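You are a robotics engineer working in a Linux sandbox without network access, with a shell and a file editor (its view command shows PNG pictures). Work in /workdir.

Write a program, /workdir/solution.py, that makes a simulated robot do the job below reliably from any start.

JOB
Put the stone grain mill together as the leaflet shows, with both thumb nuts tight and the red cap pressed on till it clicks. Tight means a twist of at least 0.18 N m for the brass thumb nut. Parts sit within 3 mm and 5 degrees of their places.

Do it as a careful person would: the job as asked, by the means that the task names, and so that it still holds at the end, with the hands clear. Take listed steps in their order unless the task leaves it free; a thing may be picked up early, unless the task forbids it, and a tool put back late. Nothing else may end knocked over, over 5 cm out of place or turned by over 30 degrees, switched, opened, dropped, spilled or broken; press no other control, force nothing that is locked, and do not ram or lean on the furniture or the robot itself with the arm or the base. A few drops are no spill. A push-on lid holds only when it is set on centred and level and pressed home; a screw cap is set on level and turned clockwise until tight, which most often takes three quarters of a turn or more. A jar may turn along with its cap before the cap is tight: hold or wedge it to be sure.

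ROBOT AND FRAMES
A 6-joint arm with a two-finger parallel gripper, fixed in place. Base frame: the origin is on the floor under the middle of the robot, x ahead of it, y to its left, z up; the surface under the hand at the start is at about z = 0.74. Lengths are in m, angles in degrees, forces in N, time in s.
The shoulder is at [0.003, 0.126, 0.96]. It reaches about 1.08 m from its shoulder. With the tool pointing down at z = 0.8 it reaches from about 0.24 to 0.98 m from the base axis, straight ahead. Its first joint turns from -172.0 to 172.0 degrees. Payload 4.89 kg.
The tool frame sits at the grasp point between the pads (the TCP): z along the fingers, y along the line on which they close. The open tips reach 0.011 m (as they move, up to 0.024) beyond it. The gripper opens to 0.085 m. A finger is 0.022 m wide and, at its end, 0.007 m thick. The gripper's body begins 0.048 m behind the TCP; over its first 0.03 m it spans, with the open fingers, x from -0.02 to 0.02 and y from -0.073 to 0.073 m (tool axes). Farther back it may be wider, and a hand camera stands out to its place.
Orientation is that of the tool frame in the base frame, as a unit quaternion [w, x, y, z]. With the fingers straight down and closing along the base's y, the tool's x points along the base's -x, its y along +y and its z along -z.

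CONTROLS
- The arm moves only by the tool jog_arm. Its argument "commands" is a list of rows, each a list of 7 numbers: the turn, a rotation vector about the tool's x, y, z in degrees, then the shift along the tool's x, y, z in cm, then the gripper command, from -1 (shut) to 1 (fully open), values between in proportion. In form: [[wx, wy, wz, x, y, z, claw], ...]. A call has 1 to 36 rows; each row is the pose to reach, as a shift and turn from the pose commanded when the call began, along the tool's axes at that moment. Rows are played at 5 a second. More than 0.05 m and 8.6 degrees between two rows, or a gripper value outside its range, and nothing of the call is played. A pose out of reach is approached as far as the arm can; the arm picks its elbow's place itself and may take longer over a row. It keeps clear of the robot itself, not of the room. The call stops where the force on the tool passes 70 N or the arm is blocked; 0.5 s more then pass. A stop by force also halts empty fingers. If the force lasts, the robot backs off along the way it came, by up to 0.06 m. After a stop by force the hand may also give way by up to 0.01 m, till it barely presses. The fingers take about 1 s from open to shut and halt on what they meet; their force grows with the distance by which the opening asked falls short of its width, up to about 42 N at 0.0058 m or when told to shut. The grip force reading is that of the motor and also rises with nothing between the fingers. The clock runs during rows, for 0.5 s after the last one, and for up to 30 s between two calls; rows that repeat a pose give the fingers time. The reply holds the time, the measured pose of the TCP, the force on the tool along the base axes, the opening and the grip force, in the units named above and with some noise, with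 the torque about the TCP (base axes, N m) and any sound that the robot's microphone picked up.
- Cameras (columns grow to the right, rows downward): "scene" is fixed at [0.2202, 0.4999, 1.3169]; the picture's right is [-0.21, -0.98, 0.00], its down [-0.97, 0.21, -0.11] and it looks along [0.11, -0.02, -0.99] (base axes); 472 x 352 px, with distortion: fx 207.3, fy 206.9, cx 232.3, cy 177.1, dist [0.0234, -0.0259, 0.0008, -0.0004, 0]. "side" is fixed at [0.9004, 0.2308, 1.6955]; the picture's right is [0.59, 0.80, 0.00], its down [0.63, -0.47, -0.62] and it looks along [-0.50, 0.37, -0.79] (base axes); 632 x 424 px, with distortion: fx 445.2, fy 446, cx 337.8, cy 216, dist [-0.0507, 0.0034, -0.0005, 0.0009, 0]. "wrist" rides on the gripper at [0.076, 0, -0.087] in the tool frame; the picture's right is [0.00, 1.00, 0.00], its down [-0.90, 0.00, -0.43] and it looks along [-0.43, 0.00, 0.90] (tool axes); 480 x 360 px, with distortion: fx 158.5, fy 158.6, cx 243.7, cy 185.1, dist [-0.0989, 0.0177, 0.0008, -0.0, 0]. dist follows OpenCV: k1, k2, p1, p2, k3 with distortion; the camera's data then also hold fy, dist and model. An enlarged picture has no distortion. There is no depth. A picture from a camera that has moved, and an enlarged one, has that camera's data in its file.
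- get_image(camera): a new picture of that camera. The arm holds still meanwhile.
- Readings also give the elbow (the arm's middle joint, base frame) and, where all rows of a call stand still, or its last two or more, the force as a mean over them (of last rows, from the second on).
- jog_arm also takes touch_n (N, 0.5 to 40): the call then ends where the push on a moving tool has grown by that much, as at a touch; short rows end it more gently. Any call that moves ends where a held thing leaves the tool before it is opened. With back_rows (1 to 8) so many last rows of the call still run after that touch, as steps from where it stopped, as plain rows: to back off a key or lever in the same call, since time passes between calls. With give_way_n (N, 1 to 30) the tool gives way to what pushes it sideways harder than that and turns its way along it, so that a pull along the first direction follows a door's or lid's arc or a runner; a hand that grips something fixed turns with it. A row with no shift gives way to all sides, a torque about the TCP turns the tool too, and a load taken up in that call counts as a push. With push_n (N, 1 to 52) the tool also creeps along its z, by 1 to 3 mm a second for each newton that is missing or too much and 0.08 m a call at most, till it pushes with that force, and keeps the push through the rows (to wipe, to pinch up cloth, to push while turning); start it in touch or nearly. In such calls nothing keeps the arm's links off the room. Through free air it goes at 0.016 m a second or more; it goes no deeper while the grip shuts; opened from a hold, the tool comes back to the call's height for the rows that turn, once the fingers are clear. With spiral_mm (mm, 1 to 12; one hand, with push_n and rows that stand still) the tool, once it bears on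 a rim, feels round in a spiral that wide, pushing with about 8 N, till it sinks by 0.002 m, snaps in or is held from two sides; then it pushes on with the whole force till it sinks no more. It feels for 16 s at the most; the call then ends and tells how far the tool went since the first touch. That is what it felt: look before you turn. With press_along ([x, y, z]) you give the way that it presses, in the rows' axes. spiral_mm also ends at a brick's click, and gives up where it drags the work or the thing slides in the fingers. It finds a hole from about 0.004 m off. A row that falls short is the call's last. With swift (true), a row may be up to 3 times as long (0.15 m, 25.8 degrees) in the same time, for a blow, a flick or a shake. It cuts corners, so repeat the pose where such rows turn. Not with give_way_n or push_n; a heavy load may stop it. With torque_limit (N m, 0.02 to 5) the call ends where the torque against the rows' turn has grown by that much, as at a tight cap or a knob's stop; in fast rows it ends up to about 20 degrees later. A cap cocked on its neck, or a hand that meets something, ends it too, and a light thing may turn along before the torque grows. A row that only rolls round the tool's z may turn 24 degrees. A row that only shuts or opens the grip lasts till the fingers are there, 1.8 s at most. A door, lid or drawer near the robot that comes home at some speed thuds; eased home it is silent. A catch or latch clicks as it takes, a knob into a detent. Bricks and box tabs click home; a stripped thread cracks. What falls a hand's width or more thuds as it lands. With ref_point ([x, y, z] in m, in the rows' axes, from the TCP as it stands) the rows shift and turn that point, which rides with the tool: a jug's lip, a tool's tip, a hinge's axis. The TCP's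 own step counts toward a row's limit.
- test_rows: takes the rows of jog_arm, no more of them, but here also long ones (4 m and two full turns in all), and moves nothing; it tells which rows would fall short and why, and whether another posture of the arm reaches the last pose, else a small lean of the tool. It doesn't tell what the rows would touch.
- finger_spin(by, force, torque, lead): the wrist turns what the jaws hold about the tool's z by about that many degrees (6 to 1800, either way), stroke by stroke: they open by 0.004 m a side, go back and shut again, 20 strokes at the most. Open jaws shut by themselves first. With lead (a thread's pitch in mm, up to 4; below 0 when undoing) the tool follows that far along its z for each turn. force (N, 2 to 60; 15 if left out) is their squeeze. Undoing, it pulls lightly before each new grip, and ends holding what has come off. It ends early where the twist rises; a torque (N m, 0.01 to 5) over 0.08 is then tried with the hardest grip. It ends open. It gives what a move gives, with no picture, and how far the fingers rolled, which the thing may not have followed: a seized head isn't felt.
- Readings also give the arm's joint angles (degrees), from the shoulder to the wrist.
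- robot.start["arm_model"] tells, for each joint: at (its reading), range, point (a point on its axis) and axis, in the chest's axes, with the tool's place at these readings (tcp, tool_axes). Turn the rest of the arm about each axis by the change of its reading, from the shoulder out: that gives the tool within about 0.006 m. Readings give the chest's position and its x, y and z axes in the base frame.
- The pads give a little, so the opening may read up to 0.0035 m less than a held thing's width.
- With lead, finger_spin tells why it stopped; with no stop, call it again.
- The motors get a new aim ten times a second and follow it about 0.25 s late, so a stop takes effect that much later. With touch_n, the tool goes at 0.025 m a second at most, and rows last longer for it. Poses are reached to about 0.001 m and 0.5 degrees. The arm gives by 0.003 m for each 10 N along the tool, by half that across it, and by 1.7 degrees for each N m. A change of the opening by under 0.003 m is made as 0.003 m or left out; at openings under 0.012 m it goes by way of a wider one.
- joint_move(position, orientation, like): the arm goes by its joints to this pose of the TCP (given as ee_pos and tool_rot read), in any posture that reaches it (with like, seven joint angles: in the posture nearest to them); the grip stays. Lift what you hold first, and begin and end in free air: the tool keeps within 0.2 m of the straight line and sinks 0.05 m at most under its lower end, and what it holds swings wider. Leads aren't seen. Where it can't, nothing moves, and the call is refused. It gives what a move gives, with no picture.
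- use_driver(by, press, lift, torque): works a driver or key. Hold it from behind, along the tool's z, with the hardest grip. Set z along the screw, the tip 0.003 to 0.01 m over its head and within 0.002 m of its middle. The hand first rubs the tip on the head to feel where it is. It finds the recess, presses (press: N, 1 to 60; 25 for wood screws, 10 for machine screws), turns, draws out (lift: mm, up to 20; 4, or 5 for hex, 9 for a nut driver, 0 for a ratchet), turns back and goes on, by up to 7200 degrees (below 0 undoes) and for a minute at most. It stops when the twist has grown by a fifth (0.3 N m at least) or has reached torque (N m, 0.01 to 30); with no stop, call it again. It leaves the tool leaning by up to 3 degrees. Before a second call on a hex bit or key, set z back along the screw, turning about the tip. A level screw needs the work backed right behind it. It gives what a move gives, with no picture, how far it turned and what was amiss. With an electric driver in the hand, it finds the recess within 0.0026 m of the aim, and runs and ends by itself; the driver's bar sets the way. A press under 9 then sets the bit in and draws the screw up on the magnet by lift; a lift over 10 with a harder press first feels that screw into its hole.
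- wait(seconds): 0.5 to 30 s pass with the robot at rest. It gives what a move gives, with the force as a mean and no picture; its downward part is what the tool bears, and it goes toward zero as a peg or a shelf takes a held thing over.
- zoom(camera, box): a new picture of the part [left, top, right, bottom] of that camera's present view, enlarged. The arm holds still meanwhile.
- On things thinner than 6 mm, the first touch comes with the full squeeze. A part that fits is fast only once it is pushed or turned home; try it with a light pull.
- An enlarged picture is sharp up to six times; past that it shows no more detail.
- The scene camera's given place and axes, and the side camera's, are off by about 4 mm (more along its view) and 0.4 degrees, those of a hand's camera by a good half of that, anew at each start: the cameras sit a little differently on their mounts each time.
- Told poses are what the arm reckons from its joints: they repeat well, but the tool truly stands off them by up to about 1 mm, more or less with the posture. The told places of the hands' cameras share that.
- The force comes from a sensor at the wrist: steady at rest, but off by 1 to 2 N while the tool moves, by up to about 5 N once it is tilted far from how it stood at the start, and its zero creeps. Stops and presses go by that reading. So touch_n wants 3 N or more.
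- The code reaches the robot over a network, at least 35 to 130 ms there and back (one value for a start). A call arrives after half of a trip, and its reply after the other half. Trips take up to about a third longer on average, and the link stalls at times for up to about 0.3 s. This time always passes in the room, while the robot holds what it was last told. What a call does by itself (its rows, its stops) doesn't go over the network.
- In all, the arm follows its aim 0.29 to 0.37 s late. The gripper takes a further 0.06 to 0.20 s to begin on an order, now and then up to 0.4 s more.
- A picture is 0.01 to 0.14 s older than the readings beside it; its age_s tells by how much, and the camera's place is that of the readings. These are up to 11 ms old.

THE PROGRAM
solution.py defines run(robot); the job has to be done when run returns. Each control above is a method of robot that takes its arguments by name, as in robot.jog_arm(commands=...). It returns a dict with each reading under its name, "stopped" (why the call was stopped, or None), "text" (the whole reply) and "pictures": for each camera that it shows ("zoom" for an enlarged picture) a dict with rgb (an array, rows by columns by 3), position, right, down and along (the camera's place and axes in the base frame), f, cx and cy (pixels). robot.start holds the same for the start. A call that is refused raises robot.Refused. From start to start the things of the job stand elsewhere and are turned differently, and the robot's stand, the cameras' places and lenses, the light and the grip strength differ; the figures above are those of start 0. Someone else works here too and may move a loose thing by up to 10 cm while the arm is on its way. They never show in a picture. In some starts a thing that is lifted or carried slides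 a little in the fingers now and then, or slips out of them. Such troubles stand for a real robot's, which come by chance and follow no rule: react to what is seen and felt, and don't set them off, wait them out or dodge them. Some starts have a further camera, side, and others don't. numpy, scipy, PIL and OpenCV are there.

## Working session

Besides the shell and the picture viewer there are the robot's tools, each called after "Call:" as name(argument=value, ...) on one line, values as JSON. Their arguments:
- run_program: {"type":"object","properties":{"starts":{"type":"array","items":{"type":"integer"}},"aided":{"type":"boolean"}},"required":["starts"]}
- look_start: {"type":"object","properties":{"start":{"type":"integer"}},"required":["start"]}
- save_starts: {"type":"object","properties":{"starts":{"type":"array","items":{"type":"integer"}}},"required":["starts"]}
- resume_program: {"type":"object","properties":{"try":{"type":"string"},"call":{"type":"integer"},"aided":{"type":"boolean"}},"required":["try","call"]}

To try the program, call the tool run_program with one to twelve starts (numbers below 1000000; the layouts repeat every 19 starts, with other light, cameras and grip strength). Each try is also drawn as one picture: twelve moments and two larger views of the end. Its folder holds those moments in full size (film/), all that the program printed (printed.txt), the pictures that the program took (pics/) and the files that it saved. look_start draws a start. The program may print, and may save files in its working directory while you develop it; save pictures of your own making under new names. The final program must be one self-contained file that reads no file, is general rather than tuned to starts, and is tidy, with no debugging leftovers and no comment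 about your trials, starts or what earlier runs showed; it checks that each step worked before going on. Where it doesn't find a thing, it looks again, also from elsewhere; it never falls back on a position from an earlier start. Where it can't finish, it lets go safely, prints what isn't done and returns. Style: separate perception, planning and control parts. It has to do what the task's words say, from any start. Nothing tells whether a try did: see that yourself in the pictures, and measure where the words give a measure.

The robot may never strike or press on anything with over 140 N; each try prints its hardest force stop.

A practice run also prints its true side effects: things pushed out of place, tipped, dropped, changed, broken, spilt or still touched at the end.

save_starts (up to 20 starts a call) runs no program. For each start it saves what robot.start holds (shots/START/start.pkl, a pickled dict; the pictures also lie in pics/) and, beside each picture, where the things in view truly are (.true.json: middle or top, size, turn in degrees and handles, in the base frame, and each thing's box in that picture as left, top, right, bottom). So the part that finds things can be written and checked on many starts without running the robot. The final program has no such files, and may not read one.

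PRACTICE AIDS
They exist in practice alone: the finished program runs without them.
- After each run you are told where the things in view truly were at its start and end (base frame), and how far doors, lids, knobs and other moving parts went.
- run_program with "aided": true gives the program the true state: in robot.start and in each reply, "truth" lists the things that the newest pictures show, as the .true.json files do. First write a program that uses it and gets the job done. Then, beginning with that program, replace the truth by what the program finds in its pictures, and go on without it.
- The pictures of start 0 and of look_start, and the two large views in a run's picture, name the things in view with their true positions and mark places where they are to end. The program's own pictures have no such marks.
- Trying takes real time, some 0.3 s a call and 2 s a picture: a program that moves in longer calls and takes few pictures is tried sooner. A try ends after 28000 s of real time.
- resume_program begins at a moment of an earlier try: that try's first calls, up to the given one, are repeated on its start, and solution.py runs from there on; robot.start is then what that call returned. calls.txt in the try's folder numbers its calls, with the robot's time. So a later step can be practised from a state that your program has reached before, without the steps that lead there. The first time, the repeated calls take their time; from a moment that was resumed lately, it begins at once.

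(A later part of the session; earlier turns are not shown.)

```bash
cd /workdir; wc -l src/*.py; cat src/h_arm.py src/i_worker.py src/j_job.py
```

```text
    10 src/0_head.py
   202 src/a_geometry.py
   198 src/b_shapes.py
   221 src/c_vision.py
   158 src/d_search.py
   192 src/e_scene.py
   112 src/f_kinematics.py
   359 src/g_planner.py
   108 src/h_arm.py
   236 src/i_worker.py
   181 src/j_job.py
  1977 total


# ======================================================================================
# Control: the arm and its camera
# ======================================================================================

class Setback(Exception):
    """Something didn't work, though it may on another try."""


class Dropped(Setback):
    """The held part has left the fingers."""


class Arm:
    """Follows poses. It keeps the latest readings, the pose last commanded and the opening last asked."""

    # The smallest shift and turn that the arm makes along and about the tool's axes.
    NOTCH, TURN_NOTCH = 0.78 * MM, 0.45 * DEGREE

    def __init__(self, robot):
        self.robot, self.reading = robot, robot.start
        self.aim, self.opening, self.loaded, self.clicked = self.pose, OPEN, False, False
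        self.lens = robot.start["pictures"]["wrist"]
        self.mount = inv(self.pose) @ camera_pose(self.lens)

    @property
    def pose(self):
        pose = shift(*self.reading["ee_pos"])
        pose[:3, :3] = Rotation.from_quat(np.roll(self.reading["tool_rot"], -1)).as_matrix()
        return pose

    @property
    def width(self):
        return self.reading["grip_width"]

    @property
    def force(self):
        return np.array(self.reading.get("mean force", self.reading["ft_force"]))

    def _call(self, control, **arguments):
        try:
            return getattr(self.robot, control)(**arguments)
        except self.robot.Refused as refusal:
            raise Setback(f"the robot refused a call: {refusal}") from refusal

    def _row(self, pose):
        step = step_between(self.aim, pose)
        return [*(step[3:] / DEGREE).tolist(), *(step[:3] * 100).tolist(), float(2 * self.opening / OPEN - 1)]

    def follow(self, poses, rest=2, **guard):
        """Move through the poses and rest there for some rows; False if the move was stopped on the way."""
        for first in range(0, len(poses), 36 - rest):
            rows = poses[first:first + 36 - rest]
            rows += rows[-1:] * (rest if first + len(rows) == len(poses) else 0)
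            self.reading = self._call("jog_arm", commands=[self._row(pose) for pose in rows], **guard)
            self.clicked |= "click" in self.reading["text"]
            stop = self.reading["stopped"] or ""
            arrived = not stop and norm((self.pose - rows[-1])[:3, 3]) < 0.02
            self.aim = rows[-1] if arrived else self.pose
            if self.loaded and ("left the tool" in stop or self.width < 1.5 * MM):
                raise Dropped("the part has slipped out of the fingers")
            if not arrived:
                return False
        return True

    def glide(self, goal, gap=0.03, **options):
        return self.follow(straight(self.aim, goal, gap), **options)

    def slide(self, offset, gap=15 * MM, **options):
        return self.glide(shift(*offset) @ self.aim, gap, **options)

    def trim(self, goal, point):
        """From very near the goal, bring a point that rides with the tool as close to its place as the arm can."""
        for may_turn in (True, False, False):
            turning = np.round(step_between(self.pose, goal)[3:] / self.TURN_NOTCH) * self.TURN_NOTCH * may_turn
            miss = carry(inv(self.pose) @ goal, point) - carry(nudge([0, 0, 0, *turning]), point)
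            step = np.r_[np.round(miss / self.NOTCH) * self.NOTCH, turning]
            if not step.any():
                break
            self.follow([self.aim @ nudge(step)])
        self.aim = self.pose

    def set_opening(self, opening):
        if opening != self.opening:
            self.opening, self.loaded = opening, False
            self.follow([self.aim], rest=4)

    def spin(self, **turning):
        """Turn what is between the fingers, stroke by stroke; why that ended early, if it did."""
        self.reading = self._call("finger_spin", **turning)
        self.aim, self.opening = self.pose, min(self.width, OPEN)
        return self.reading["stopped"]

    def picture(self, point, radius):
        """An enlarged picture from the hand's camera that takes in a ball around the point."""
        x, y, depth = carry(inv(self.pose @ self.mount), point)
        half = max(radius / max(depth, 0.03), 0.19) * np.array([4 / 3, 1])
        corners = np.array([x, y]) / max(depth, 0.03) + [-half, half]
        squares = np.minimum(np.sum(corners ** 2, axis=1, keepdims=True), 4)
        corners *= 1 + self.lens["dist"][0] * squares + self.lens["dist"][1] * squares ** 2
        low, high = corners * self.lens["f"] + [self.lens["cx"], self.lens["cy"]]
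        size = np.array(self.lens["rgb"].shape[1::-1])
        span = np.minimum(high - low, size)
        low = np.clip(low, 0, size - span)
        picture = self._call("zoom", camera="wrist", box=np.r_[low, low + span].astype(int).tolist())["pictures"]["zoom"]
        # The camera's place is reckoned from the TCP's, so that the two agree in every posture.
        return {**picture, "position": self.pose[:3, 3] - camera_pose(picture)[:3, :3] @ inv(self.mount)[:3, 3]}
# ======================================================================================
# Control: looking, picking up and setting down
# ======================================================================================

class Worker:
    """The arm at work in the scene."""

    # Where, in notches of the arm across the way in, a part is tried if it doesn't go in at once.
    PROBES = sorted((probe for probe in grid(range(-2, 3), range(-2, 3)) if norm(probe) < 2.5), key=norm)

    def __init__(self, robot):
        self.arm, self.scene, self.kinematics = Arm(robot), Scene(), Kinematics(robot.start)
        self.planner = Planner(self.kinematics, self.scene, self.arm)
        self.held = self.hold = self.pinch = self.seen = None

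    def travel(self, goal):
        rows = self.planner.route(self.arm.pose, goal, self.arm.width, self.held)
        if rows is None:
            raise Setback("no clear way for the arm")
        self.arm.aim = self.arm.pose
        if not self.arm.follow(rows):
            raise Setback(f"the arm was stopped: {self.arm.reading['stopped']}")

    def look(self, point, radius, at_held=False):
        blockers = [(hand_body(self.arm.width), self.arm.pose)]
        blockers += solids_of([self.held]) if self.held and not at_held else []
        return View(self.arm.picture(point, radius), self.scene.camera, blockers)

    def look_from_above(self, spots, height, radius):
        """Views of (target, way of looking, direction that is down in the picture) spots, as far as they can be had."""
        views = []
        for target, way, down in spots:
            pose = self.planner.viewpoint(target, height, way, down)
            if pose is not None and self.planner.route(self.arm.pose, pose, self.arm.width, self.held):
                self.travel(pose)
                views.append(self.look(target, radius))
        return views

    def look_around(self, target, yaws, height, radius):
        outwards = unit((target - self.kinematics.root) * [1, 1, 0])
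        downs = [carry(turn("z", yaw), outwards) for yaw in yaws]
        return self.look_from_above([(target, unit(-UP - 0.35 * np.cos(2.8 * index + 1) * down), down)
                                     for index, down in enumerate(downs)], height, radius)

    def sweep_board(self, offset=0.0):
        board = self.scene.board.pose
        rows = [([-0.3, -0.1, 0.1, 0.3], -0.05, 0.4, 0.21), ([0.27, 0, -0.27], 0.13, 0.45, 0.28)]
        return [view for places, y, height, radius in rows for view in self.look_from_above(
            [(carry(board, np.array([x + offset, y - offset, 0])), -UP, board[:3, 1]) for x in places], height, radius)]

    def survey(self):
        """Find the board, calibrate the camera on the stand, and find everything else."""
        scene, base, wide = self.scene, self.kinematics.root * [1, 1, 0], []
        outwards = unit((self.arm.pose[:3, 3] - base) * [1, 1, 0])
        self.arm.glide(shift(z=0.06) @ self.arm.pose)
        for yaws in ((35, 0, -35), (-70, -15, 15, 70), (105, -105)):
            if scene.board.missing:
                ways = [carry(turn("z", yaw), outwards) for yaw in yaws]
                wide += self.look_from_above([(base + 0.62 * way + scene.ground * UP, -UP, way) for way in ways], 0.55, 1)
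                scene.find_board(wide, base)
        if scene.board.missing:
            raise Setback("the board with the parts isn't found")
        views = self.sweep_board()
        scene.refit_board(views, 5)
        scene.search(views, [scene.stand])
        if not scene.stand.missing:
            scene.calibrate(self.look_around(scene.stand.middle - 0.02 * UP, (-130, -65, 0, 65, 130), 0.3, 0.115))
        if scene.stand.missing:
            raise Setback("the stand isn't found")
        scene.refit_board(views, 0)
        scene.find_leaflet(views + wide)
        scene.search(views, [scene.holder])
        scene.search(views, scene.missing)

    def find_missing(self):
        """Look for whatever is missing: near its last place, then all over the board, then once more from elsewhere."""
        scene = self.scene
        if scene.stand.missing:
            self.rise(0.28)
        for thing in scene.missing:
            if thing.missing and thing.local is not None:
                last = thing.middle * [1, 1, 0] + scene.ground * UP
                scene.search(self.look_around(last, (-60, 0, 60), 0.38, 0.22), scene.missing, last)
        for offset in (0.04, -0.04):
            if scene.missing:
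                scene.search(self.sweep_board(offset), scene.missing)

    def look_closely(self, tool, thing, focus, radius, frame):
        """Views from near a tool pose of a thing round a focus, each taking in the (point, radius) ball of the frame."""
        views = []
        for pose in self.planner.outlooks(tool, self.arm.width, self.held, thing, focus, radius):
            self.travel(pose)
            views.append(self.look(*frame))
        if not views:
            raise Setback(f"no place is found from which to look at the {thing.model.name}")
        return views

    def check_surroundings(self, point):
        self.scene.review(self.look(point, 1), point)
        if any(thing.local is not None for thing in self.scene.missing):
            raise Setback("things aren't where they were")

    def plan_transfer(self, thing, seat):
        transfer = self.planner.transfer(thing, seat)
        if transfer is None or transfer.blockers:
            raise Setback(f"there is no room to take the {thing.model.name}")
        return transfer

    def grasp(self, thing, seat):
        """Take hold of a thing so that it can go to the seat, after a close look at it and at what stands round it."""
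        arm, hover, radius = self.arm, shift(z=self.planner.HOVER), thing.model.body.radius + 15 * MM
        arm.set_opening(OPEN)
        _, hold, tool, _ = self.plan_transfer(thing, seat)
        focus = carry(thing.pose, hold.at[:3, 3])
        if not self.scene.confirm(thing, self.look_closely(hover @ tool, thing, focus, 2 * radius, (thing.middle, radius))):
            raise Setback(f"the {thing.model.name} isn't where it was")
        _, hold, tool, _ = self.plan_transfer(thing, seat)
        arm.set_opening(hold.wide)
        self.travel(hover @ tool)
        arm.trim(hover @ tool, 0 * UP)
        self.check_surroundings(thing.middle)
        arm.glide(tool, touch_n=3)
        if norm((arm.pose - tool)[:3, 3]) > 2.5 * MM:
            raise Setback(f"the fingers met something on their way to the {thing.model.name}")
        arm.set_opening(0)
        if not max(hold.width - 4.5 * MM, 1.5 * MM) < arm.width < hold.width + 3 * MM:
            arm.set_opening(hold.wide)
            thing.missing = True
            raise Setback(f"the fingers missed the {thing.model.name}")
        self.held, self.hold, self.seen, arm.loaded = thing, hold, None, True
        self.pinch = shift(z=tip_reach(hold.width) - 5 * MM) @ turn("y", np.arcsin(-arm.pose[2, 0]) / DEGREE)
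        thing.put(hold.centred(thing, arm.pose), arm)

    def pick(self, thing, seat):
        self.grasp(thing, seat)
        self.measure_held()
        if not self.arm.slide(self.planner.HOVER * UP):
            raise Setback(f"the {thing.model.name} didn't come up")

    def measure_held(self):
        """See how the held part sits in the fingers, and whether it has slid since the last look."""
        thing = self.held
        view = self.look(thing.middle, thing.model.body.radius + 10 * MM, at_held=True)
        pivot, others = inv(thing.local) @ self.pinch, self.scene.hiding()
        loose = examine(thing.model, thing.pose, [view], [leeway(2, 0.7, 4, 1, 5, 1)], 6 * MM, pivot, others)
        if not loose.edges > 0.4:
            raise Setback(f"the {thing.model.name} isn't seen in the fingers")
        seen = inv(self.arm.pose) @ loose.pose
        if self.seen is not None:
            moved = Sighting(view, thing.model, loose.pose).apart(loose.pose, self.arm.pose @ self.seen)
            print("SLIDE %.2f" % (moved * 1e3), stepf(self.pinch, seen @ inv(self.seen) @ self.pinch))
            if moved > 0.9 * MM:
                thing.local = seen @ inv(self.seen) @ thing.local
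        self.seen = seen
        pose, _ = fit(thing.model, thing.pose, [view], leeway(0.7, 0.7, 0.3, 0.4, 0.5, 0.7), 2 * MM, pivot, others)
        thing.put(pose, self.arm)

    def let_go(self, bearer=None):
        thing, self.held = self.held, None
        thing.put(thing.pose, bearer)
        self.arm.set_opening(self.hold.loose)

    def rise(self, height):
        """Lift the hand a little, and on till it and what it holds are that high above the board."""
        lowest = carry(self.arm.pose, self.planner.probes(self.arm.width, self.held)[0])[:, 2].min()
        for share in (1, 0.6, 0.3):
            goal = shift(z=share * max(self.scene.ground + height - lowest, self.planner.HOVER)) @ self.arm.pose
            if self.planner.reachable([goal])[0]:
                self.arm.aim = self.arm.pose
                self.arm.glide(goal, 15 * MM)
                break

    def tool_for(self, seat):
        """The tool pose that brings the held part, as it now sits, into the seat."""
        reach = self.planner.giving(self.held, self.hold, inv(self.held.local), seat)
        if reach.tool is None or reach.blockers:
            raise Setback(f"the {self.held.model.name} can't be brought to its place")
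        return reach.tool

    def feel_down(self, goal):
        """Lower the held part till it bears, trying a little aside where it catches; whether it has got to the goal."""
        arm, caught = self.arm, np.inf
        across = arm.NOTCH * np.array([np.cross(goal[:3, 1], UP), goal[:3, 1]])
        while True:
            arm.slide((goal[2, 3] - arm.aim[2, 3] - 2.5 * MM) * UP, 2 * MM, touch_n=5)
            short = (arm.pose - goal)[2, 3]
            if short < 1.8 * MM:
                return True
            if short < caught - 2 * MM:
                above, caught, probes = shift(z=2 * MM) @ arm.pose, short, iter(self.PROBES[1:])
            probe = next(probes, None)
            if probe is None:
                return False
            arm.follow([shift(z=2 * MM) @ arm.aim] * 2 + [shift(*probe @ across) @ above])

    def lower(self, seat):
        """Lower the held part into a seat. Where it doesn't go, it is drawn out again."""
        tool = self.tool_for(seat)
        mouth = shift(*seat.way[-1] - 5 * MM * UP) @ tool
        self.travel(mouth)
        self.arm.trim(mouth, self.held.local[:3, 3])
        if not self.feel_down(tool):
            self.arm.slide((mouth - self.arm.aim)[2, 3] * UP, 5 * MM)
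            raise Setback(f"the {self.held.model.name} doesn't go down to its place")

    def set_down(self, seat):
        """Put the held part down in a waiting place: on the board, or in a hole of the holder."""
        holder, spot = self.scene.holder, seat.poses[0][:3, 3]
        mouth = shift(*seat.way[-1]) @ self.tool_for(seat)
        if holder in seat.avoid:
            self.travel(mouth)
            self.check_surroundings(spot)
        else:
            before, focus = holder.pose, carry(holder.pose, carry(inv(holder.pose), spot) * [1, 1, 0] + 20 * MM * UP)
            self.scene.confirm(holder, self.look_closely(mouth, holder, focus, 35 * MM, (focus, 60 * MM)))
            seat = seat._replace(poses=[holder.pose @ inv(before) @ pose for pose in seat.poses])
        self.measure_held()
        self.lower(seat)
        self.let_go()
        self.rise(0)

    def put_away(self):
        """Set the held part down wherever that can be done with the present grip."""
        for seat in self.planner.parkings(self.held):
            reach = self.planner.giving(self.held, self.hold, inv(self.held.local), seat)
            if reach.tool is not None and not reach.blockers:
                return self.set_down(seat)
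        raise Setback(f"no place is found to set the {self.held.model.name} down")

    def regroup(self, setback):
        """After a setback, note what has become of the held part and draw back into free air."""
        thing = self.held
        if thing is self.scene.stand or isinstance(setback, Dropped):
            self.let_go()
            thing.missing = True
        self.rise(0)


# ======================================================================================
# Control: the job
# ======================================================================================

class Assembler(Worker):
    """Fits the parts to the mill."""

    ATTEMPTS = 7
    NUT_PITCH, NUT_TORQUE = 1.25, 0.28

    def __init__(self, robot):
        super().__init__(robot)
        self.placed = {}

    def shift_stand(self):
        """Slide the stand a little if the work on it can't be done where it is."""
        stand = self.scene.stand
        seat = None if self.planner.stand_suits(stand.pose) else self.planner.stand_move()
        if seat:
            self.grasp(stand, seat)
            self.arm.glide(seat.poses[0] @ inv(stand.local), 4 * MM, touch_n=20)
            self.let_go()
            self.rise(0.21)
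            if not self.scene.confirm(stand, self.look_around(stand.middle, (-60, 60), 0.3, 0.14), 12 * MM):
                raise Setback("the stand isn't where it was slid to")

    def fetch(self, step):
        """Pick up a part for the step, first moving what is in its way, or the part itself, to a waiting place."""
        planner = self.planner
        for _ in range(8):
            seat = planner.seat(step)
            things = [thing for thing in self.scene.loose if thing.model is step.model and not thing.missing]
            if not things:
                raise Setback(f"the {step.model.name} isn't found")
            options = [(planner.transfer(thing, seat), thing) for thing in things]
            transfer, thing = min(options, key=lambda option: option[0].cost if option[0] else np.inf)
            if transfer and not transfer.blockers:
                return self.pick(thing, seat)
            thing = transfer.blockers[0] if transfer else thing
            waiting = planner.detour(thing, None if transfer else seat)
            if waiting is None:
                break
            self.pick(thing, waiting)
            self.set_down(waiting)
        raise Setback(f"no way is found to bring the {step.model.name} to its place")

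    def line_up(self, step):
        """Look at the mill and at the held part from close by, and give the part's seat as it is then known."""
        scene, seat = self.scene, self.planner.seat(step)
        guide = next(thing for thing in scene.mill if thing.model is step.guide)
        focus, mouth = carry(scene.stand.pose, step.focus), shift(*seat.way[-1]) @ self.tool_for(seat)
        close = self.look_closely(mouth, guide, focus, step.radius, (focus, step.radius))
        if not scene.confirm_mill([self.look(scene.stand.middle, 0.13)], close, guide):
            raise Setback("the mill isn't where it was")
        if step.model is DRAWER:
            self.check_surroundings(self.held.middle)
        self.measure_held()
        return self.planner.seat(step, guide)

    def enter_drawer(self, step, seat):
        """Bring the flour catcher into its opening, as far as the fingers can go along."""
        arm, drawer, way = self.arm, self.held, self.scene.stand.pose[:3, 1]
        tool = self.tool_for(seat)
        entry = [pose @ inv(drawer.local) for pose in drawer_entry(self.scene.stand.pose @ step.place)]
        self.travel(shift(*seat.way[-1]) @ tool)
        if arm.glide(entry[0], touch_n=5):
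            arm.trim(entry[0], carry(drawer.local, DRAWER_CORNER))
            arm.follow([row for pair in zip(entry, entry[1:]) for row in straight(*pair, 2 * MM, 2) + [pair[1]] * 2])
            arm.glide(tool, 3 * MM, touch_n=3)
        if norm((tool - arm.pose)[:3, 3]) > 20 * MM:
            arm.slide(((entry[0] - arm.aim)[:3, 3] @ way - 4 * MM) * way, 3 * MM)
            raise Setback("the flour catcher doesn't go in")

    def place(self, step):
        """Bring the held part to its place on the mill and leave it there."""
        part, seat = self.held, self.line_up(step)
        if step.model is DRAWER:
            self.enter_drawer(step, seat)
        else:
            self.lower(seat)
        if step.model is CAP:
            self.arm.clicked = False
            self.press()
        self.let_go(self.scene.stand)
        if step.model not in (DRAWER, NUT):
            part.local = step.place @ turn("z", heading(part.local))
        self.placed[step] = part
        self.rise((step.entry + 10) * MM)

    def push_drawer(self, step, drawer):
        """Push the flour catcher home with the shut fingertips."""
        arm, way, home = self.arm, self.scene.stand.pose[:3, 1], self.planner.pushing(step)
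        if home is None:
            raise Setback("the knob of the flour catcher can't be reached")
        out = (step.place - drawer.local)[1, 3] + 6 * MM
        arm.set_opening(0)
        self.travel(shift(*40 * MM * UP - out * way) @ home)
        if arm.slide(-40 * MM * UP, touch_n=4):
            arm.slide((out + 2 * MM) * way, 2 * MM, touch_n=3)
            drawer.local = step.place @ shift(y=min((arm.pose - home)[:3, 3] @ way, 0))
            arm.slide(-6 * MM * way)
        self.rise(0)
        if (step.place - drawer.local)[1, 3] > 2 * MM:
            raise Setback("the flour catcher doesn't go home")

    def tighten(self, step, nut):
        """Spin a nut that sits on its post down till it is tight."""
        arm, hold = self.arm, HOLDS[NUT][0]
        seated, stop = self.planner.over(step, hold, nut), None
        if seated is None:
            raise Setback("the thumb nut can't be reached from above")
        tool = shift(z=(nut.local - step.place)[2, 3]) @ seated
        arm.set_opening(hold.wide)
        self.travel(shift(z=20 * MM) @ tool)
        arm.trim(shift(z=20 * MM) @ tool, 0 * UP)
        arm.glide(tool, touch_n=3)
        for _ in range(6):
            if not stop and (arm.pose - seated)[2, 3] > -2 * MM:
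                stop = arm.spin(by=1800, lead=self.NUT_PITCH, torque=self.NUT_TORQUE)
        height = (arm.pose - seated)[2, 3]
        nut.local = step.place @ shift(z=max(height, 0))
        self.rise(0)
        if "torque asked" not in (stop or "") or height > 3 * MM:
            raise Setback(f"the thumb nut doesn't get tight: {stop}")

    def press(self):
        """Press straight down, harder each time, till there is a click."""
        for force in (10, 10, 10, 8):
            if not self.arm.clicked:
                self.arm.slide(-12 * MM * UP, MM, touch_n=force)
        self.arm.slide(0.3 * MM * (self.arm.force[2] - 2) * UP)

    def press_cap(self, step, cap):
        """If the cap hasn't clicked while it was held, press it on with the shut fingertips."""
        if not self.arm.clicked:
            tool = self.planner.over(step, Hold(0, 0, 15, 0, 0), cap)
            self.arm.set_opening(0)
            self.travel(shift(z=20 * MM) @ tool)
            self.arm.glide(tool, 2 * MM, touch_n=3)
            self.press()
            self.rise(0)
        if not self.arm.clicked:
            raise Setback("the red cap doesn't click")

    def inspect(self, step, part):
        radius = part.model.body.radius + 15 * MM
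        views = self.look_closely(self.arm.pose, part, part.middle, 2 * radius, (part.middle, radius))
        find = examine(part.model, part.pose, views, [leeway(1.5, 1.5, 2, 1, 1, 2)], 3 * MM, others=self.scene.hiding(part))

    def do(self, step):
        """Carry out one step of the leaflet, trying anew after a setback."""
        finish = {DRAWER: self.push_drawer, NUT: self.tighten, CAP: self.press_cap}.get(step.model)
        setback, tried = None, False
        for _ in range(self.ATTEMPTS):
            try:
                self.find_missing()
                if self.held and (tried or self.held.model is not step.model):
                    self.put_away()
                tried = self.held is not None
                if step not in self.placed:
                    if not self.held:
                        if not self.placed:
                            self.shift_stand()
                        self.fetch(step)
                    self.place(step)
                if finish:
                    finish(step, self.placed[step])
                return self.inspect(step, self.placed[step])
            except Setback as error:
                setback = error
                self.regroup(setback)
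        raise setback


def run(robot):
    assembler = Assembler(robot)
    assembler.survey()
    for step in STEPS:
        assembler.do(step)
```

```bash
cd /workdir; cat src/0_head.py src/a_geometry.py src/b_shapes.py
```

```text
"""Puts the stone grain mill together, step by step as its leaflet shows."""
from collections import namedtuple
from functools import cached_property, lru_cache

import cv2
import numpy as np
from numpy.linalg import inv, norm
from scipy.ndimage import gaussian_filter1d
from scipy.spatial.transform import Rotation

# ======================================================================================
# Geometry: poses and simple solids
# ======================================================================================

MM = 1e-3
DEGREE = np.pi / 180
UP = np.array([0.0, 0.0, 1.0])
SAME = np.eye(4)


def shift(x=0.0, y=0.0, z=0.0):
    pose = np.eye(4)
    pose[:3, 3] = x, y, z
    return pose


def nudge(step):
    """The pose given by three shifts (m) and a rotation vector (rad)."""
    pose = shift(*step[:3])
    pose[:3, :3] = cv2.Rodrigues(np.array(step[3:], float))[0]
    return pose


def turn(axis, degrees):
    return nudge(np.eye(6)[3 + "xyz".index(axis)] * degrees * DEGREE)


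def about(point, change):
    """A change of pose, made about the given point instead of the origin."""
    return shift(*point) @ change @ shift(*np.negative(point))


def step_between(first, second):
    """Shift (m) and rotation vector (rad) that lead from one pose to another, in the axes of the first."""
    change = inv(first) @ second
    return np.r_[change[:3, 3], Rotation.from_matrix(change[:3, :3]).as_rotvec()]


def straight(first, last, gap, degrees=7.0):
    """Poses on the straight way from one pose to another, without the first."""
    step = step_between(first, last)
    count = int(max(norm(step[:3]) / gap, norm(step[3:]) / (degrees * DEGREE))) + 1
    return [first @ nudge(step * (index + 1) / count) for index in range(count)]


def carry(pose, points):
    """Points, given in the frame of a pose (or of a stack of poses), in the frame outside it."""
    offset = pose[:3, 3] if pose.ndim == 2 else pose[:, None, :3, 3]
    return points @ np.swapaxes(pose[..., :3, :3], -1, -2) + offset


def components(pose, points):
    """Like carry, but as separate arrays of x, y and z."""
    return (pose[:3, :3] @ points.reshape(-1, 3).T + pose[:3, 3:]).reshape(3, *points.shape[:-1])


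def unit(vectors):
    return vectors / np.maximum(norm(vectors, axis=-1, keepdims=True), 1e-12)


def heading(pose):
    return np.arctan2(pose[1, 0], pose[0, 0]) / DEGREE


def angle_between(first, second):
    return np.arccos(np.clip(unit(first) @ unit(second), -1, 1)) / DEGREE


def spaced(first, last, gap):
    """Evenly spread values from first to last, no further apart than the gap."""
    return np.linspace(first, last, int(np.ceil(norm(np.subtract(last, first)) / gap - 1e-9)) + 1)


def grid(*axes):
    return np.stack(np.meshgrid(*axes), -1).reshape(-1, len(axes))


def within_slab(starts, rays, low, high):
    """From where to where (0 to 1) each ray lies between two bounds."""
    rays = np.where(np.abs(rays) < 1e-9, 1e-9, rays)
    first, second = (low - starts) / rays, (high - starts) / rays
    return np.maximum(np.minimum(first, second), 0), np.minimum(np.maximum(first, second), 1)


class Block:
    """A box, given by its spans along x, y and z in mm."""

    def __init__(self, x, y, z, at=SAME, paint=None):
        spans = np.array([x, y, z], float) * MM
        self.at, self.paint = at @ shift(*spans.mean(axis=1)), paint
        self.back = inv(self.at)
        self.half = np.ptp(spans, axis=1) / 2

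    def distance(self, points):
        over = np.abs(components(self.back, points)) - self.half[:, None]
        return norm(np.maximum(over, 0), axis=0) + np.minimum(over.max(axis=0), 0)

    def crosses(self, starts, ends, slack):
        """Which segments go deeper into the box than the slack."""
        starts, ends = carry(self.back, starts), carry(self.back, ends)
        enter, leave = within_slab(starts, ends - starts, slack - self.half, self.half - slack)
        return np.maximum.reduce(list(enter.T)) < np.minimum.reduce(list(leave.T))

    def skin(self, gap):
        points = grid(*[spaced(-half, half, gap) for half in self.half])
        return carry(self.at, points[(np.abs(points) > self.half - 1e-9).any(axis=1)])


class Round:
    """A rod, tube or funnel along z, in mm; a radius is one value or a pair for the lower and upper end."""

    def __init__(self, z, outer, inner=0.0, at=SAME, paint=None):
        self.z = np.array(z, float) * MM
        self.outer = np.broadcast_to(outer, 2) * MM
        self.inner = np.broadcast_to(inner, 2) * MM
        self.at, self.back, self.paint = at, inv(at), paint
        self.flare = np.diff(self.outer)[0] / np.diff(self.z)[0]

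    def distance(self, points):
        x, y, height = components(self.back, points)
        radius = np.sqrt(x * x + y * y)
        across = radius - np.interp(height, self.z, self.outer)
        if self.inner.any():
            across = np.maximum(across, np.interp(height, self.z, self.inner) - radius)
        across /= np.hypot(1, self.flare)
        along = np.maximum(self.z[0] - height, height - self.z[1])
        return norm(np.maximum([across, along], 0), axis=0) + np.minimum(np.maximum(across, along), 0)

    def crosses(self, starts, ends, slack):
        """Which segments go deeper into the wall than the slack."""
        starts = carry(self.back, starts)
        rays = carry(self.back, ends) - starts
        enter, leave = within_slab(starts[:, 2], rays[:, 2], self.z[0] + slack, self.z[1] - slack)

        def beyond(share, radii):
            x, y, z = (starts + share[:, None] * rays).T
            return np.hypot(x, y) - np.interp(z, self.z, radii)

        speed = np.hypot(rays[:, 0], rays[:, 1]) + 1e-9
        nearest = -np.sum(starts[:, :2] * rays[:, :2], axis=1) / speed ** 2
        slope = np.clip(self.flare * rays[:, 2] / speed, -0.999999, 0.999999)
        deepest = nearest + beyond(nearest, (0, 0)) * slope / np.sqrt(1 - slope ** 2) / speed
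        hits = (enter < leave) & (beyond(np.clip(deepest, enter, leave), self.outer) < -slack)
        if self.inner.any():
            hits &= np.maximum(beyond(enter, self.inner), beyond(leave, self.inner)) > slack
        return hits

    def skin(self, gap):
        corners = np.c_[np.r_[self.inner[0], self.outer, self.inner[::-1]], self.z[[0, 0, 1, 1, 0]]]
        sides = zip(corners, corners[1:] if self.inner.any() else corners[1:4])
        rings = []
        for radius, height in np.vstack([spaced(first, last, gap)[:-1] for first, last in sides]):
            angles = spaced(0, 2 * np.pi, min(gap / (radius + 1e-9), np.pi / 4))[:-1]
            rings.append(np.c_[radius * np.cos(angles), radius * np.sin(angles), np.full(len(angles), height)])
        return carry(self.at, np.vstack(rings))


def strut(first, last, width, thick):
    """A block between two points (mm) that lie in the y-z plane or, with the same y, in the x-z plane."""
    along = np.subtract(last, first, dtype=float)
    across = np.array([1.0, 0, 0] if along[1] else [0, 1.0, 0])
    at = shift(*np.multiply(first, MM))
    at[:3, :3] = np.c_[across, np.cross(unit(along), across), unit(along)]
    return Block((-width / 2, width / 2), (-thick / 2, thick / 2), (0, norm(along)), at)


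class Body:
    """Solids that move as one."""

    def __init__(self, solids):
        self.solids = solids
        corners = np.vstack([solid.skin(1.0) for solid in solids])
        self.low, self.high = corners.min(axis=0), corners.max(axis=0)
        self.middle = (self.low + self.high) / 2
        self.radius = norm(corners - self.middle, axis=1).max()

    @lru_cache(maxsize=200)
    def skin(self, gap):
        points = np.vstack([solid.skin(gap) for solid in self.solids])
        return points[self.distance(points) > -0.5 * MM]

    def distance(self, points, matters=0.03, pose=SAME):
        """Distance to the body at a pose, negative inside; beyond `matters` only a lower bound."""
        local = components(inv(pose), points).reshape(3, -1)
        result = norm(np.maximum(np.maximum(self.low[:, None] - local, local - self.high[:, None]), 0), axis=0)
        near = result < matters
        if near.any():
            close = local[:, near].T
            result[near] = np.min([solid.distance(close) for solid in self.solids], axis=0)
        return result.reshape(points.shape[:-1])

    def hides(self, points, eye):
        """Which of the points the body hides from the eye."""
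        rays = unit(eye - points)
        near = norm(np.cross(self.middle - points, rays), axis=1) < self.radius
        hidden = np.zeros(len(points), bool)
        if near.any():
            starts, ends = points[near] + 1.2 * MM * rays[near], eye - 25 * MM * rays[near]
            hidden[near] = np.any([solid.crosses(starts, ends, 0.2 * MM) for solid in self.solids], axis=0)
        return hidden


# ======================================================================================
# Shapes, in mm: the hand, the workplace, and the mill's parts as they stand when fitted
# ======================================================================================

OPEN = 85 * MM
PAD_HALF_WIDTH = 11 * MM
CAMERA_IN_HAND = np.array([76, 0, -87]) * MM
LENS = shift(*CAMERA_IN_HAND) @ turn("y", -25.5)


def tip_reach(width):
    """How far the fingertips reach beyond the TCP at an opening; they swing on links."""
    return np.sqrt((57.5 * MM) ** 2 - (width / 2 - 5.7 * MM) ** 2) - 33 * MM


@lru_cache(maxsize=60)
def _hand(width):
    gap, tip = width / 2, tip_reach(width * MM) / MM
    solids = []
    for side in (1, -1):
        joint, knuckle = (0, side * (gap + 25.5), tip - 51), (0, side * (55 + width / 7.5), -66)
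        solids += [Block((-11, 11), (side * gap, side * (gap + 7.5)), (tip - 37.5, tip)),
                   Block((-8, 8), (side * gap, side * (gap + 14)), (tip - 37.5, tip - 7)),
                   strut((0, side * (gap + 8), tip - 33), joint, 17, 13),
                   strut((0, side * (gap + 7.5), tip - 40), (0, side * 13, -80), 39, 12),
                   strut(joint, knuckle, 27, 14), strut(knuckle, (0, side * 30, -84), 27, 16)]
    return Body(solids + [Block((-20, 20), (-40, 40), (-100, -55)), Round((-100, -78), (38, 26)),
                          Round((-200, -100), 40), Block((-46, -20), (-15, 15), (-125, -80)),
                          strut((37, 0, -122), (72, 0, -104), 14, 12), Block((-13, 13), (-13, 13), (-26, -1), LENS)])


def hand_body(width):
    """The gripper and its camera in the tool frame, at an opening."""
    return _hand(int(np.clip(round(width / MM), 0, 85)))


def circle(radius, z, x=0.0, y=0.0, arc=(0, 360), at=SAME):
    """Points and tangents along a round edge."""
    count = int(np.clip((arc[1] - arc[0]) * DEGREE * radius / 1.5, 20, 90))
    angles = np.linspace(*arc, count, endpoint=False) * DEGREE
    cos, sin, zero = np.cos(angles), np.sin(angles), np.zeros(count)
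    points = carry(at, np.c_[x + radius * cos, y + radius * sin, z + zero] * MM)
    return points, np.c_[-sin, cos, zero] @ at[:3, :3].T


def line(first, last, at=SAME):
    """Points and tangents along a straight edge."""
    first, last = carry(at, np.array([first, last]) * MM)
    count = int(np.clip(norm(last - first) / (1.5 * MM), 6, 30))
    shares = (np.arange(count)[:, None] + 1) / (count + 1)
    return first + shares * (last - first), np.tile(unit(last - first), (count, 1))


def rectangle(x, y, z, corner=0.0, at=SAME):
    """The four straight edges of a rectangle, short of its rounded corners."""
    return ([line((x[0] + corner, side, z), (x[1] - corner, side, z), at) for side in y] +
            [line((side, y[0] + corner, z), (side, y[1] - corner, z), at) for side in x])


def square(half, z):
    return rectangle((-half, half), (-half, half), z)


def lying(height, roll=90):
    """The rest of a part that lies on its side, its origin that high above the ground."""
    return shift(z=height * MM) @ turn("x", roll)


class Model:
    """A shape: its solids, the edges that show in pictures, and the round solids whose flanks show.

    It looks the same after a turn by `period` degrees about its z (0: after any turn).
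    `rests` are the poses in which it may stand or lie on level ground.
    """

    def __init__(self, name, solids, edges, flanks=(), period=360, rests=(SAME,)):
        self.name, self.body, self.edges = name, Body(solids), edges
        self.flanks, self.period, self.rests = [solids[index] for index in flanks], period, rests
        self.height = self.body.high[2]

    @cached_property
    def dabs(self):
        """(paint, points) pairs that cover the painted solids."""
        return [(solid.paint, solid.skin(self.body.radius / 9)) for solid in self.body.solids if solid.paint]

    def edges_from(self, eye):
        """All edge points and tangents as they lie for an eye at the given place."""
        edges = list(self.edges)
        for solid in self.flanks:
            x, y, z = carry(solid.back, eye)
            cosine = (solid.outer[0] + solid.flare * (z - solid.z[0])) / (np.hypot(x, y) + 1e-9)
            for side in (-1, 1) if abs(cosine) < 0.7 else ():
                angle = np.arctan2(y, x) + side * np.arccos(cosine)
                ends = np.c_[solid.outer * np.cos(angle), solid.outer * np.sin(angle), solid.z]
                edges.append(line(*ends / MM, solid.at))
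        return np.vstack([edge[0] for edge in edges]), np.vstack([edge[1] for edge in edges])

    def turned(self, pose, step=10):
        """All poses in which the shape lies just as in the given one."""
        return [pose @ turn("z", angle) for angle in range(0, 360, self.period or step)]


def turned_part(name, z, outer, inner, bevel, paint, neck=0, rests=(SAME,)):
    """A tube with bevelled ends, which may stand on a narrower neck."""
    foot, top = z
    solids = [Round((foot, top - bevel), outer, inner, paint=paint),
              Round((top - bevel, top), (outer, outer - bevel), (inner, inner + bevel), paint=paint)]
    edges = [circle(outer - bevel, top), circle(outer, top - bevel), circle(inner + bevel, top),
             circle(outer, foot + bevel)]
    if neck:
        solids.append(Round((0, foot), neck, inner, paint=paint))
        edges.append(circle(neck, bevel))
    return Model(name, solids, edges, range(0, len(solids), 2), 0, rests)


TABLE_HEIGHT = 0.74
POSTS = (68, -68)
PLATE, SHOULDER, POST_TOP = 61, 121, 198
KNOB_AXIS = shift(z=18.5 * MM) @ turn("x", 90)
CRANK_KNOB = shift(89 * MM)
SHEET = turn("x", 60)

BOARD = Model("board", [Block((-419, 419), (-169, 169), (-12, -2), paint="board")],
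              rectangle((-419, 419), (-169, 169), 0), period=180)
LEAFLET = Model("leaflet", [Block((-210, 210), (0, 297), (-4, 0), SHEET, "paper"), Block((-210, 210), (0, 195), (-4, 0))],
                rectangle((-210, 210), (0, 297), 0, at=SHEET))
# The table top, and the space beside and behind the board that is left to other things.
TABLE = Model("table", [Block((-900, 900), (-200, 460), (-60, -13)), Block((-900, 900), (450, 500), (0, 900)),
                        Block((-900, -500), (-200, 460), (-11, 110)), Block((520, 900), (-200, 460), (-11, 70)),
                        Block((-900, -280), (240, 460), (-11, 110))], [])
CORRIDOR = Model("way of the flour catcher", [Block((-65, 65), (-200, -70), (0, 100))], [])
HOLDER = Model("holder", [Block((-27, 163), (-28, 28), (0, 20), paint="beech")],
               [*rectangle((-27, 163), (-28, 28), 20, 3), circle(7.8, 20), circle(12, 20, 56.2)])
STAND = Model(
    "stand",
    [*[Round(z, radius, at=shift(x * MM)) for x in POSTS
       for z, radius in (((PLATE, SHOULDER), 8.9), ((SHOULDER, POST_TOP - 1), 4))],
     Block((-85, 85), (-70, 70), (46, PLATE), paint="beech"), Block((-85, 85), (-70, 70), (0, 6.4)),
     Block((-83, -35.1), (-68.2, 68.2), (0, 46)), Block((35.1, 83), (-68.2, 68.2), (0, 46)),
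     Block((-36, 36), (19, 68.2), (0, 46)), Round((PLATE, PLATE + 3.5), 53.9, 50.3),
     Block((-10, 10), (30.5, 36), (PLATE, PLATE + 4)), Block((-10, 10), (-36, -30.5), (PLATE, PLATE + 4))],
    [*rectangle((-85, 85), (-70, 70), PLATE, 6), circle(10.3, PLATE), circle(53.9, PLATE), circle(50.3, PLATE),
     circle(3.9, PLATE, 22, -31.55), circle(3.9, PLATE, -22, -31.55),
     *[circle(radius, z, x) for x in POSTS for radius, z in ((8.9, SHOULDER), (3, POST_TOP))],
     *[line((x, -68.2, 6.4), (x, -68.2, 46)) for x in (35.1, -35.1)],
     *[line((-35, -70, z), (35, -70, z)) for z in (6.4, 46)]],
    flanks=range(4))
DRAWER = Model(
    "flour catcher",
    [Round((53.6, 62), 9.2, at=KNOB_AXIS, paint="brass"), Round((43, 53.6), 5, at=KNOB_AXIS),
     Block((-33.7, 33.7), (-43.2, 43.2), (0, 3), paint="beech"),
     *[Block((side * 30.3, side * 33.7), (-43.2, 43.2), (0, 36)) for side in (1, -1)],
     *[Block((-33.7, 33.7), (side * 39.8, side * 43.2), (0, 36)) for side in (1, -1)]],
    [*rectangle((-33.7, 33.7), (-43.2, 43.2), 36, 3), *rectangle((-30.3, 30.3), (-39.8, 39.8), 36, 1),
     *rectangle((-33.7, 33.7), (-43.2, 43.2), 0, 3), circle(9.2, 53.6, at=KNOB_AXIS), circle(9.2, 61.4, at=KNOB_AXIS)],
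    flanks=(0, 1))
BUSH = turned_part("bronze bush", (14, 26), 14, 7.2, 1, "bronze", neck=9.9)
BED = Model(
    "bed stone",
    [Round((0, 20), 29.8, 14.6, paint="stone"), *[Round((0, 20), 5.8, at=turn("z", angle) @ shift(30 * MM))
                                                  for side in (0, 180) for angle in range(side - 48, side + 49, 12)]],
    [circle(14.6, 20), *[edge for z in (0, 20) for side in (1, -1) for edge in
                         (circle(35.8, z, arc=(side * 90 + 36, side * 90 + 144)),
                          line((-19, side * 29.8, z), (19, side * 29.8, z)))]],
    period=180)
SPINDLE = Model(
    "spindle", [Round((159, 167), 3.5), Round((0, 22), 7), Block((-4.9, 4.9), (-4.9, 4.9), (22, 159), paint="mirror")],
    [circle(2.7, 168), circle(3.5, 167.2), circle(7, 21), circle(7, 1), *square(4, 159), *square(4.9, 158),
     *[line((x, y, z), (x, y, z + 66)) for x in (4.8, -4.8) for y in (4.8, -4.8) for z in (26, 92)]],
    flanks=(0,), period=90)
RING = turned_part("white ring", (0, 9), 12.5, 7.3, 0.8, "white")
RUNNER = Model("runner stone", [Round((0, 18), 35.8, 5.2, paint="stone"), Round((18, 32.3), 14.4, 5.2, paint="steel")],
               [circle(35.8, 18), circle(35.8, 0), circle(14.4, 32.3), *square(5.15, 32.3),
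                circle(3.8, 18, 19.4), circle(3.8, 18, -19.4)], flanks=(0, 1), period=180)
CASING = Model("casing", [Round((0, 58), 49, 40.5, paint="beech")],
               [circle(48.9, 56.4), circle(40.3, 56.6), circle(48.9, 1.5)], flanks=(0,), period=0)
HOPPER = Model("hopper", [Round((38, 52), 50, 48, paint="copper"), Round((8, 38), (22, 50), (20, 48), paint="copper"),
                          Round((5, 8), 48.4, 20), Round((0, 5), 40, 38)],
               [circle(50, 52), circle(50, 38), circle(48.4, 8), circle(20, 8)], flanks=(0,), period=0)
SLEEVE = turned_part("sleeve", (0, 50), 8.9, 4.3, 0.8, "black")
BRIDGE = Model("bridge bar", [Block((-83, 83), (-14, 14), (0, 12), paint="walnut")],
               [*rectangle((-83, 83), (-14, 14), 11.5, 4), *rectangle((-83, 83), (-14, 14), 0.5, 4),
                *[circle(4.75, 11.6, x) for x in POSTS], circle(8.5, 11.6)], period=180)
NUT = turned_part("thumb nut", (4, 15), 13.8, 4.2, 0.85, "brass", neck=10)
CRANK = Model(
    "crank",
    [Round((0, 28), 11.4, 5.2, paint="black"), Round((27, 34), (7, 12.6), at=CRANK_KNOB),
     Round((34, 62), 12.6, at=CRANK_KNOB, paint="beech"), Round((62, 69.5), (12.6, 7), at=CRANK_KNOB, paint="beech"),
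     Block((9, 99.4), (-7.85, 7.85), (21.2, 26.9), paint="black")],
    [circle(11.4, 0), circle(11.4, 27.8, arc=(40, 320)), *square(5.2, 27.8), *square(5.2, 0),
     circle(7, 69.4, 89), circle(12.6, 62, 89),
     *[line((13, y, z), (97, y, z)) for y in (7.85, -7.85) for z in (21.2, 26.9)],
     *[line((99.4, -6, z), (99.4, 6, z)) for z in (21.2, 26.9)]],
    flanks=range(4), rests=(SAME, lying(11.1, 87.4), lying(11.1, -87.4)))
CAP = Model("red cap", [Round((0, 12.6), 11.9, paint="red"), Round((12.6, 15), (11.9, 10), paint="red")],
            [circle(11.9, 12.6), circle(10, 15), circle(11.9, 0)], flanks=(0,), period=0)
```

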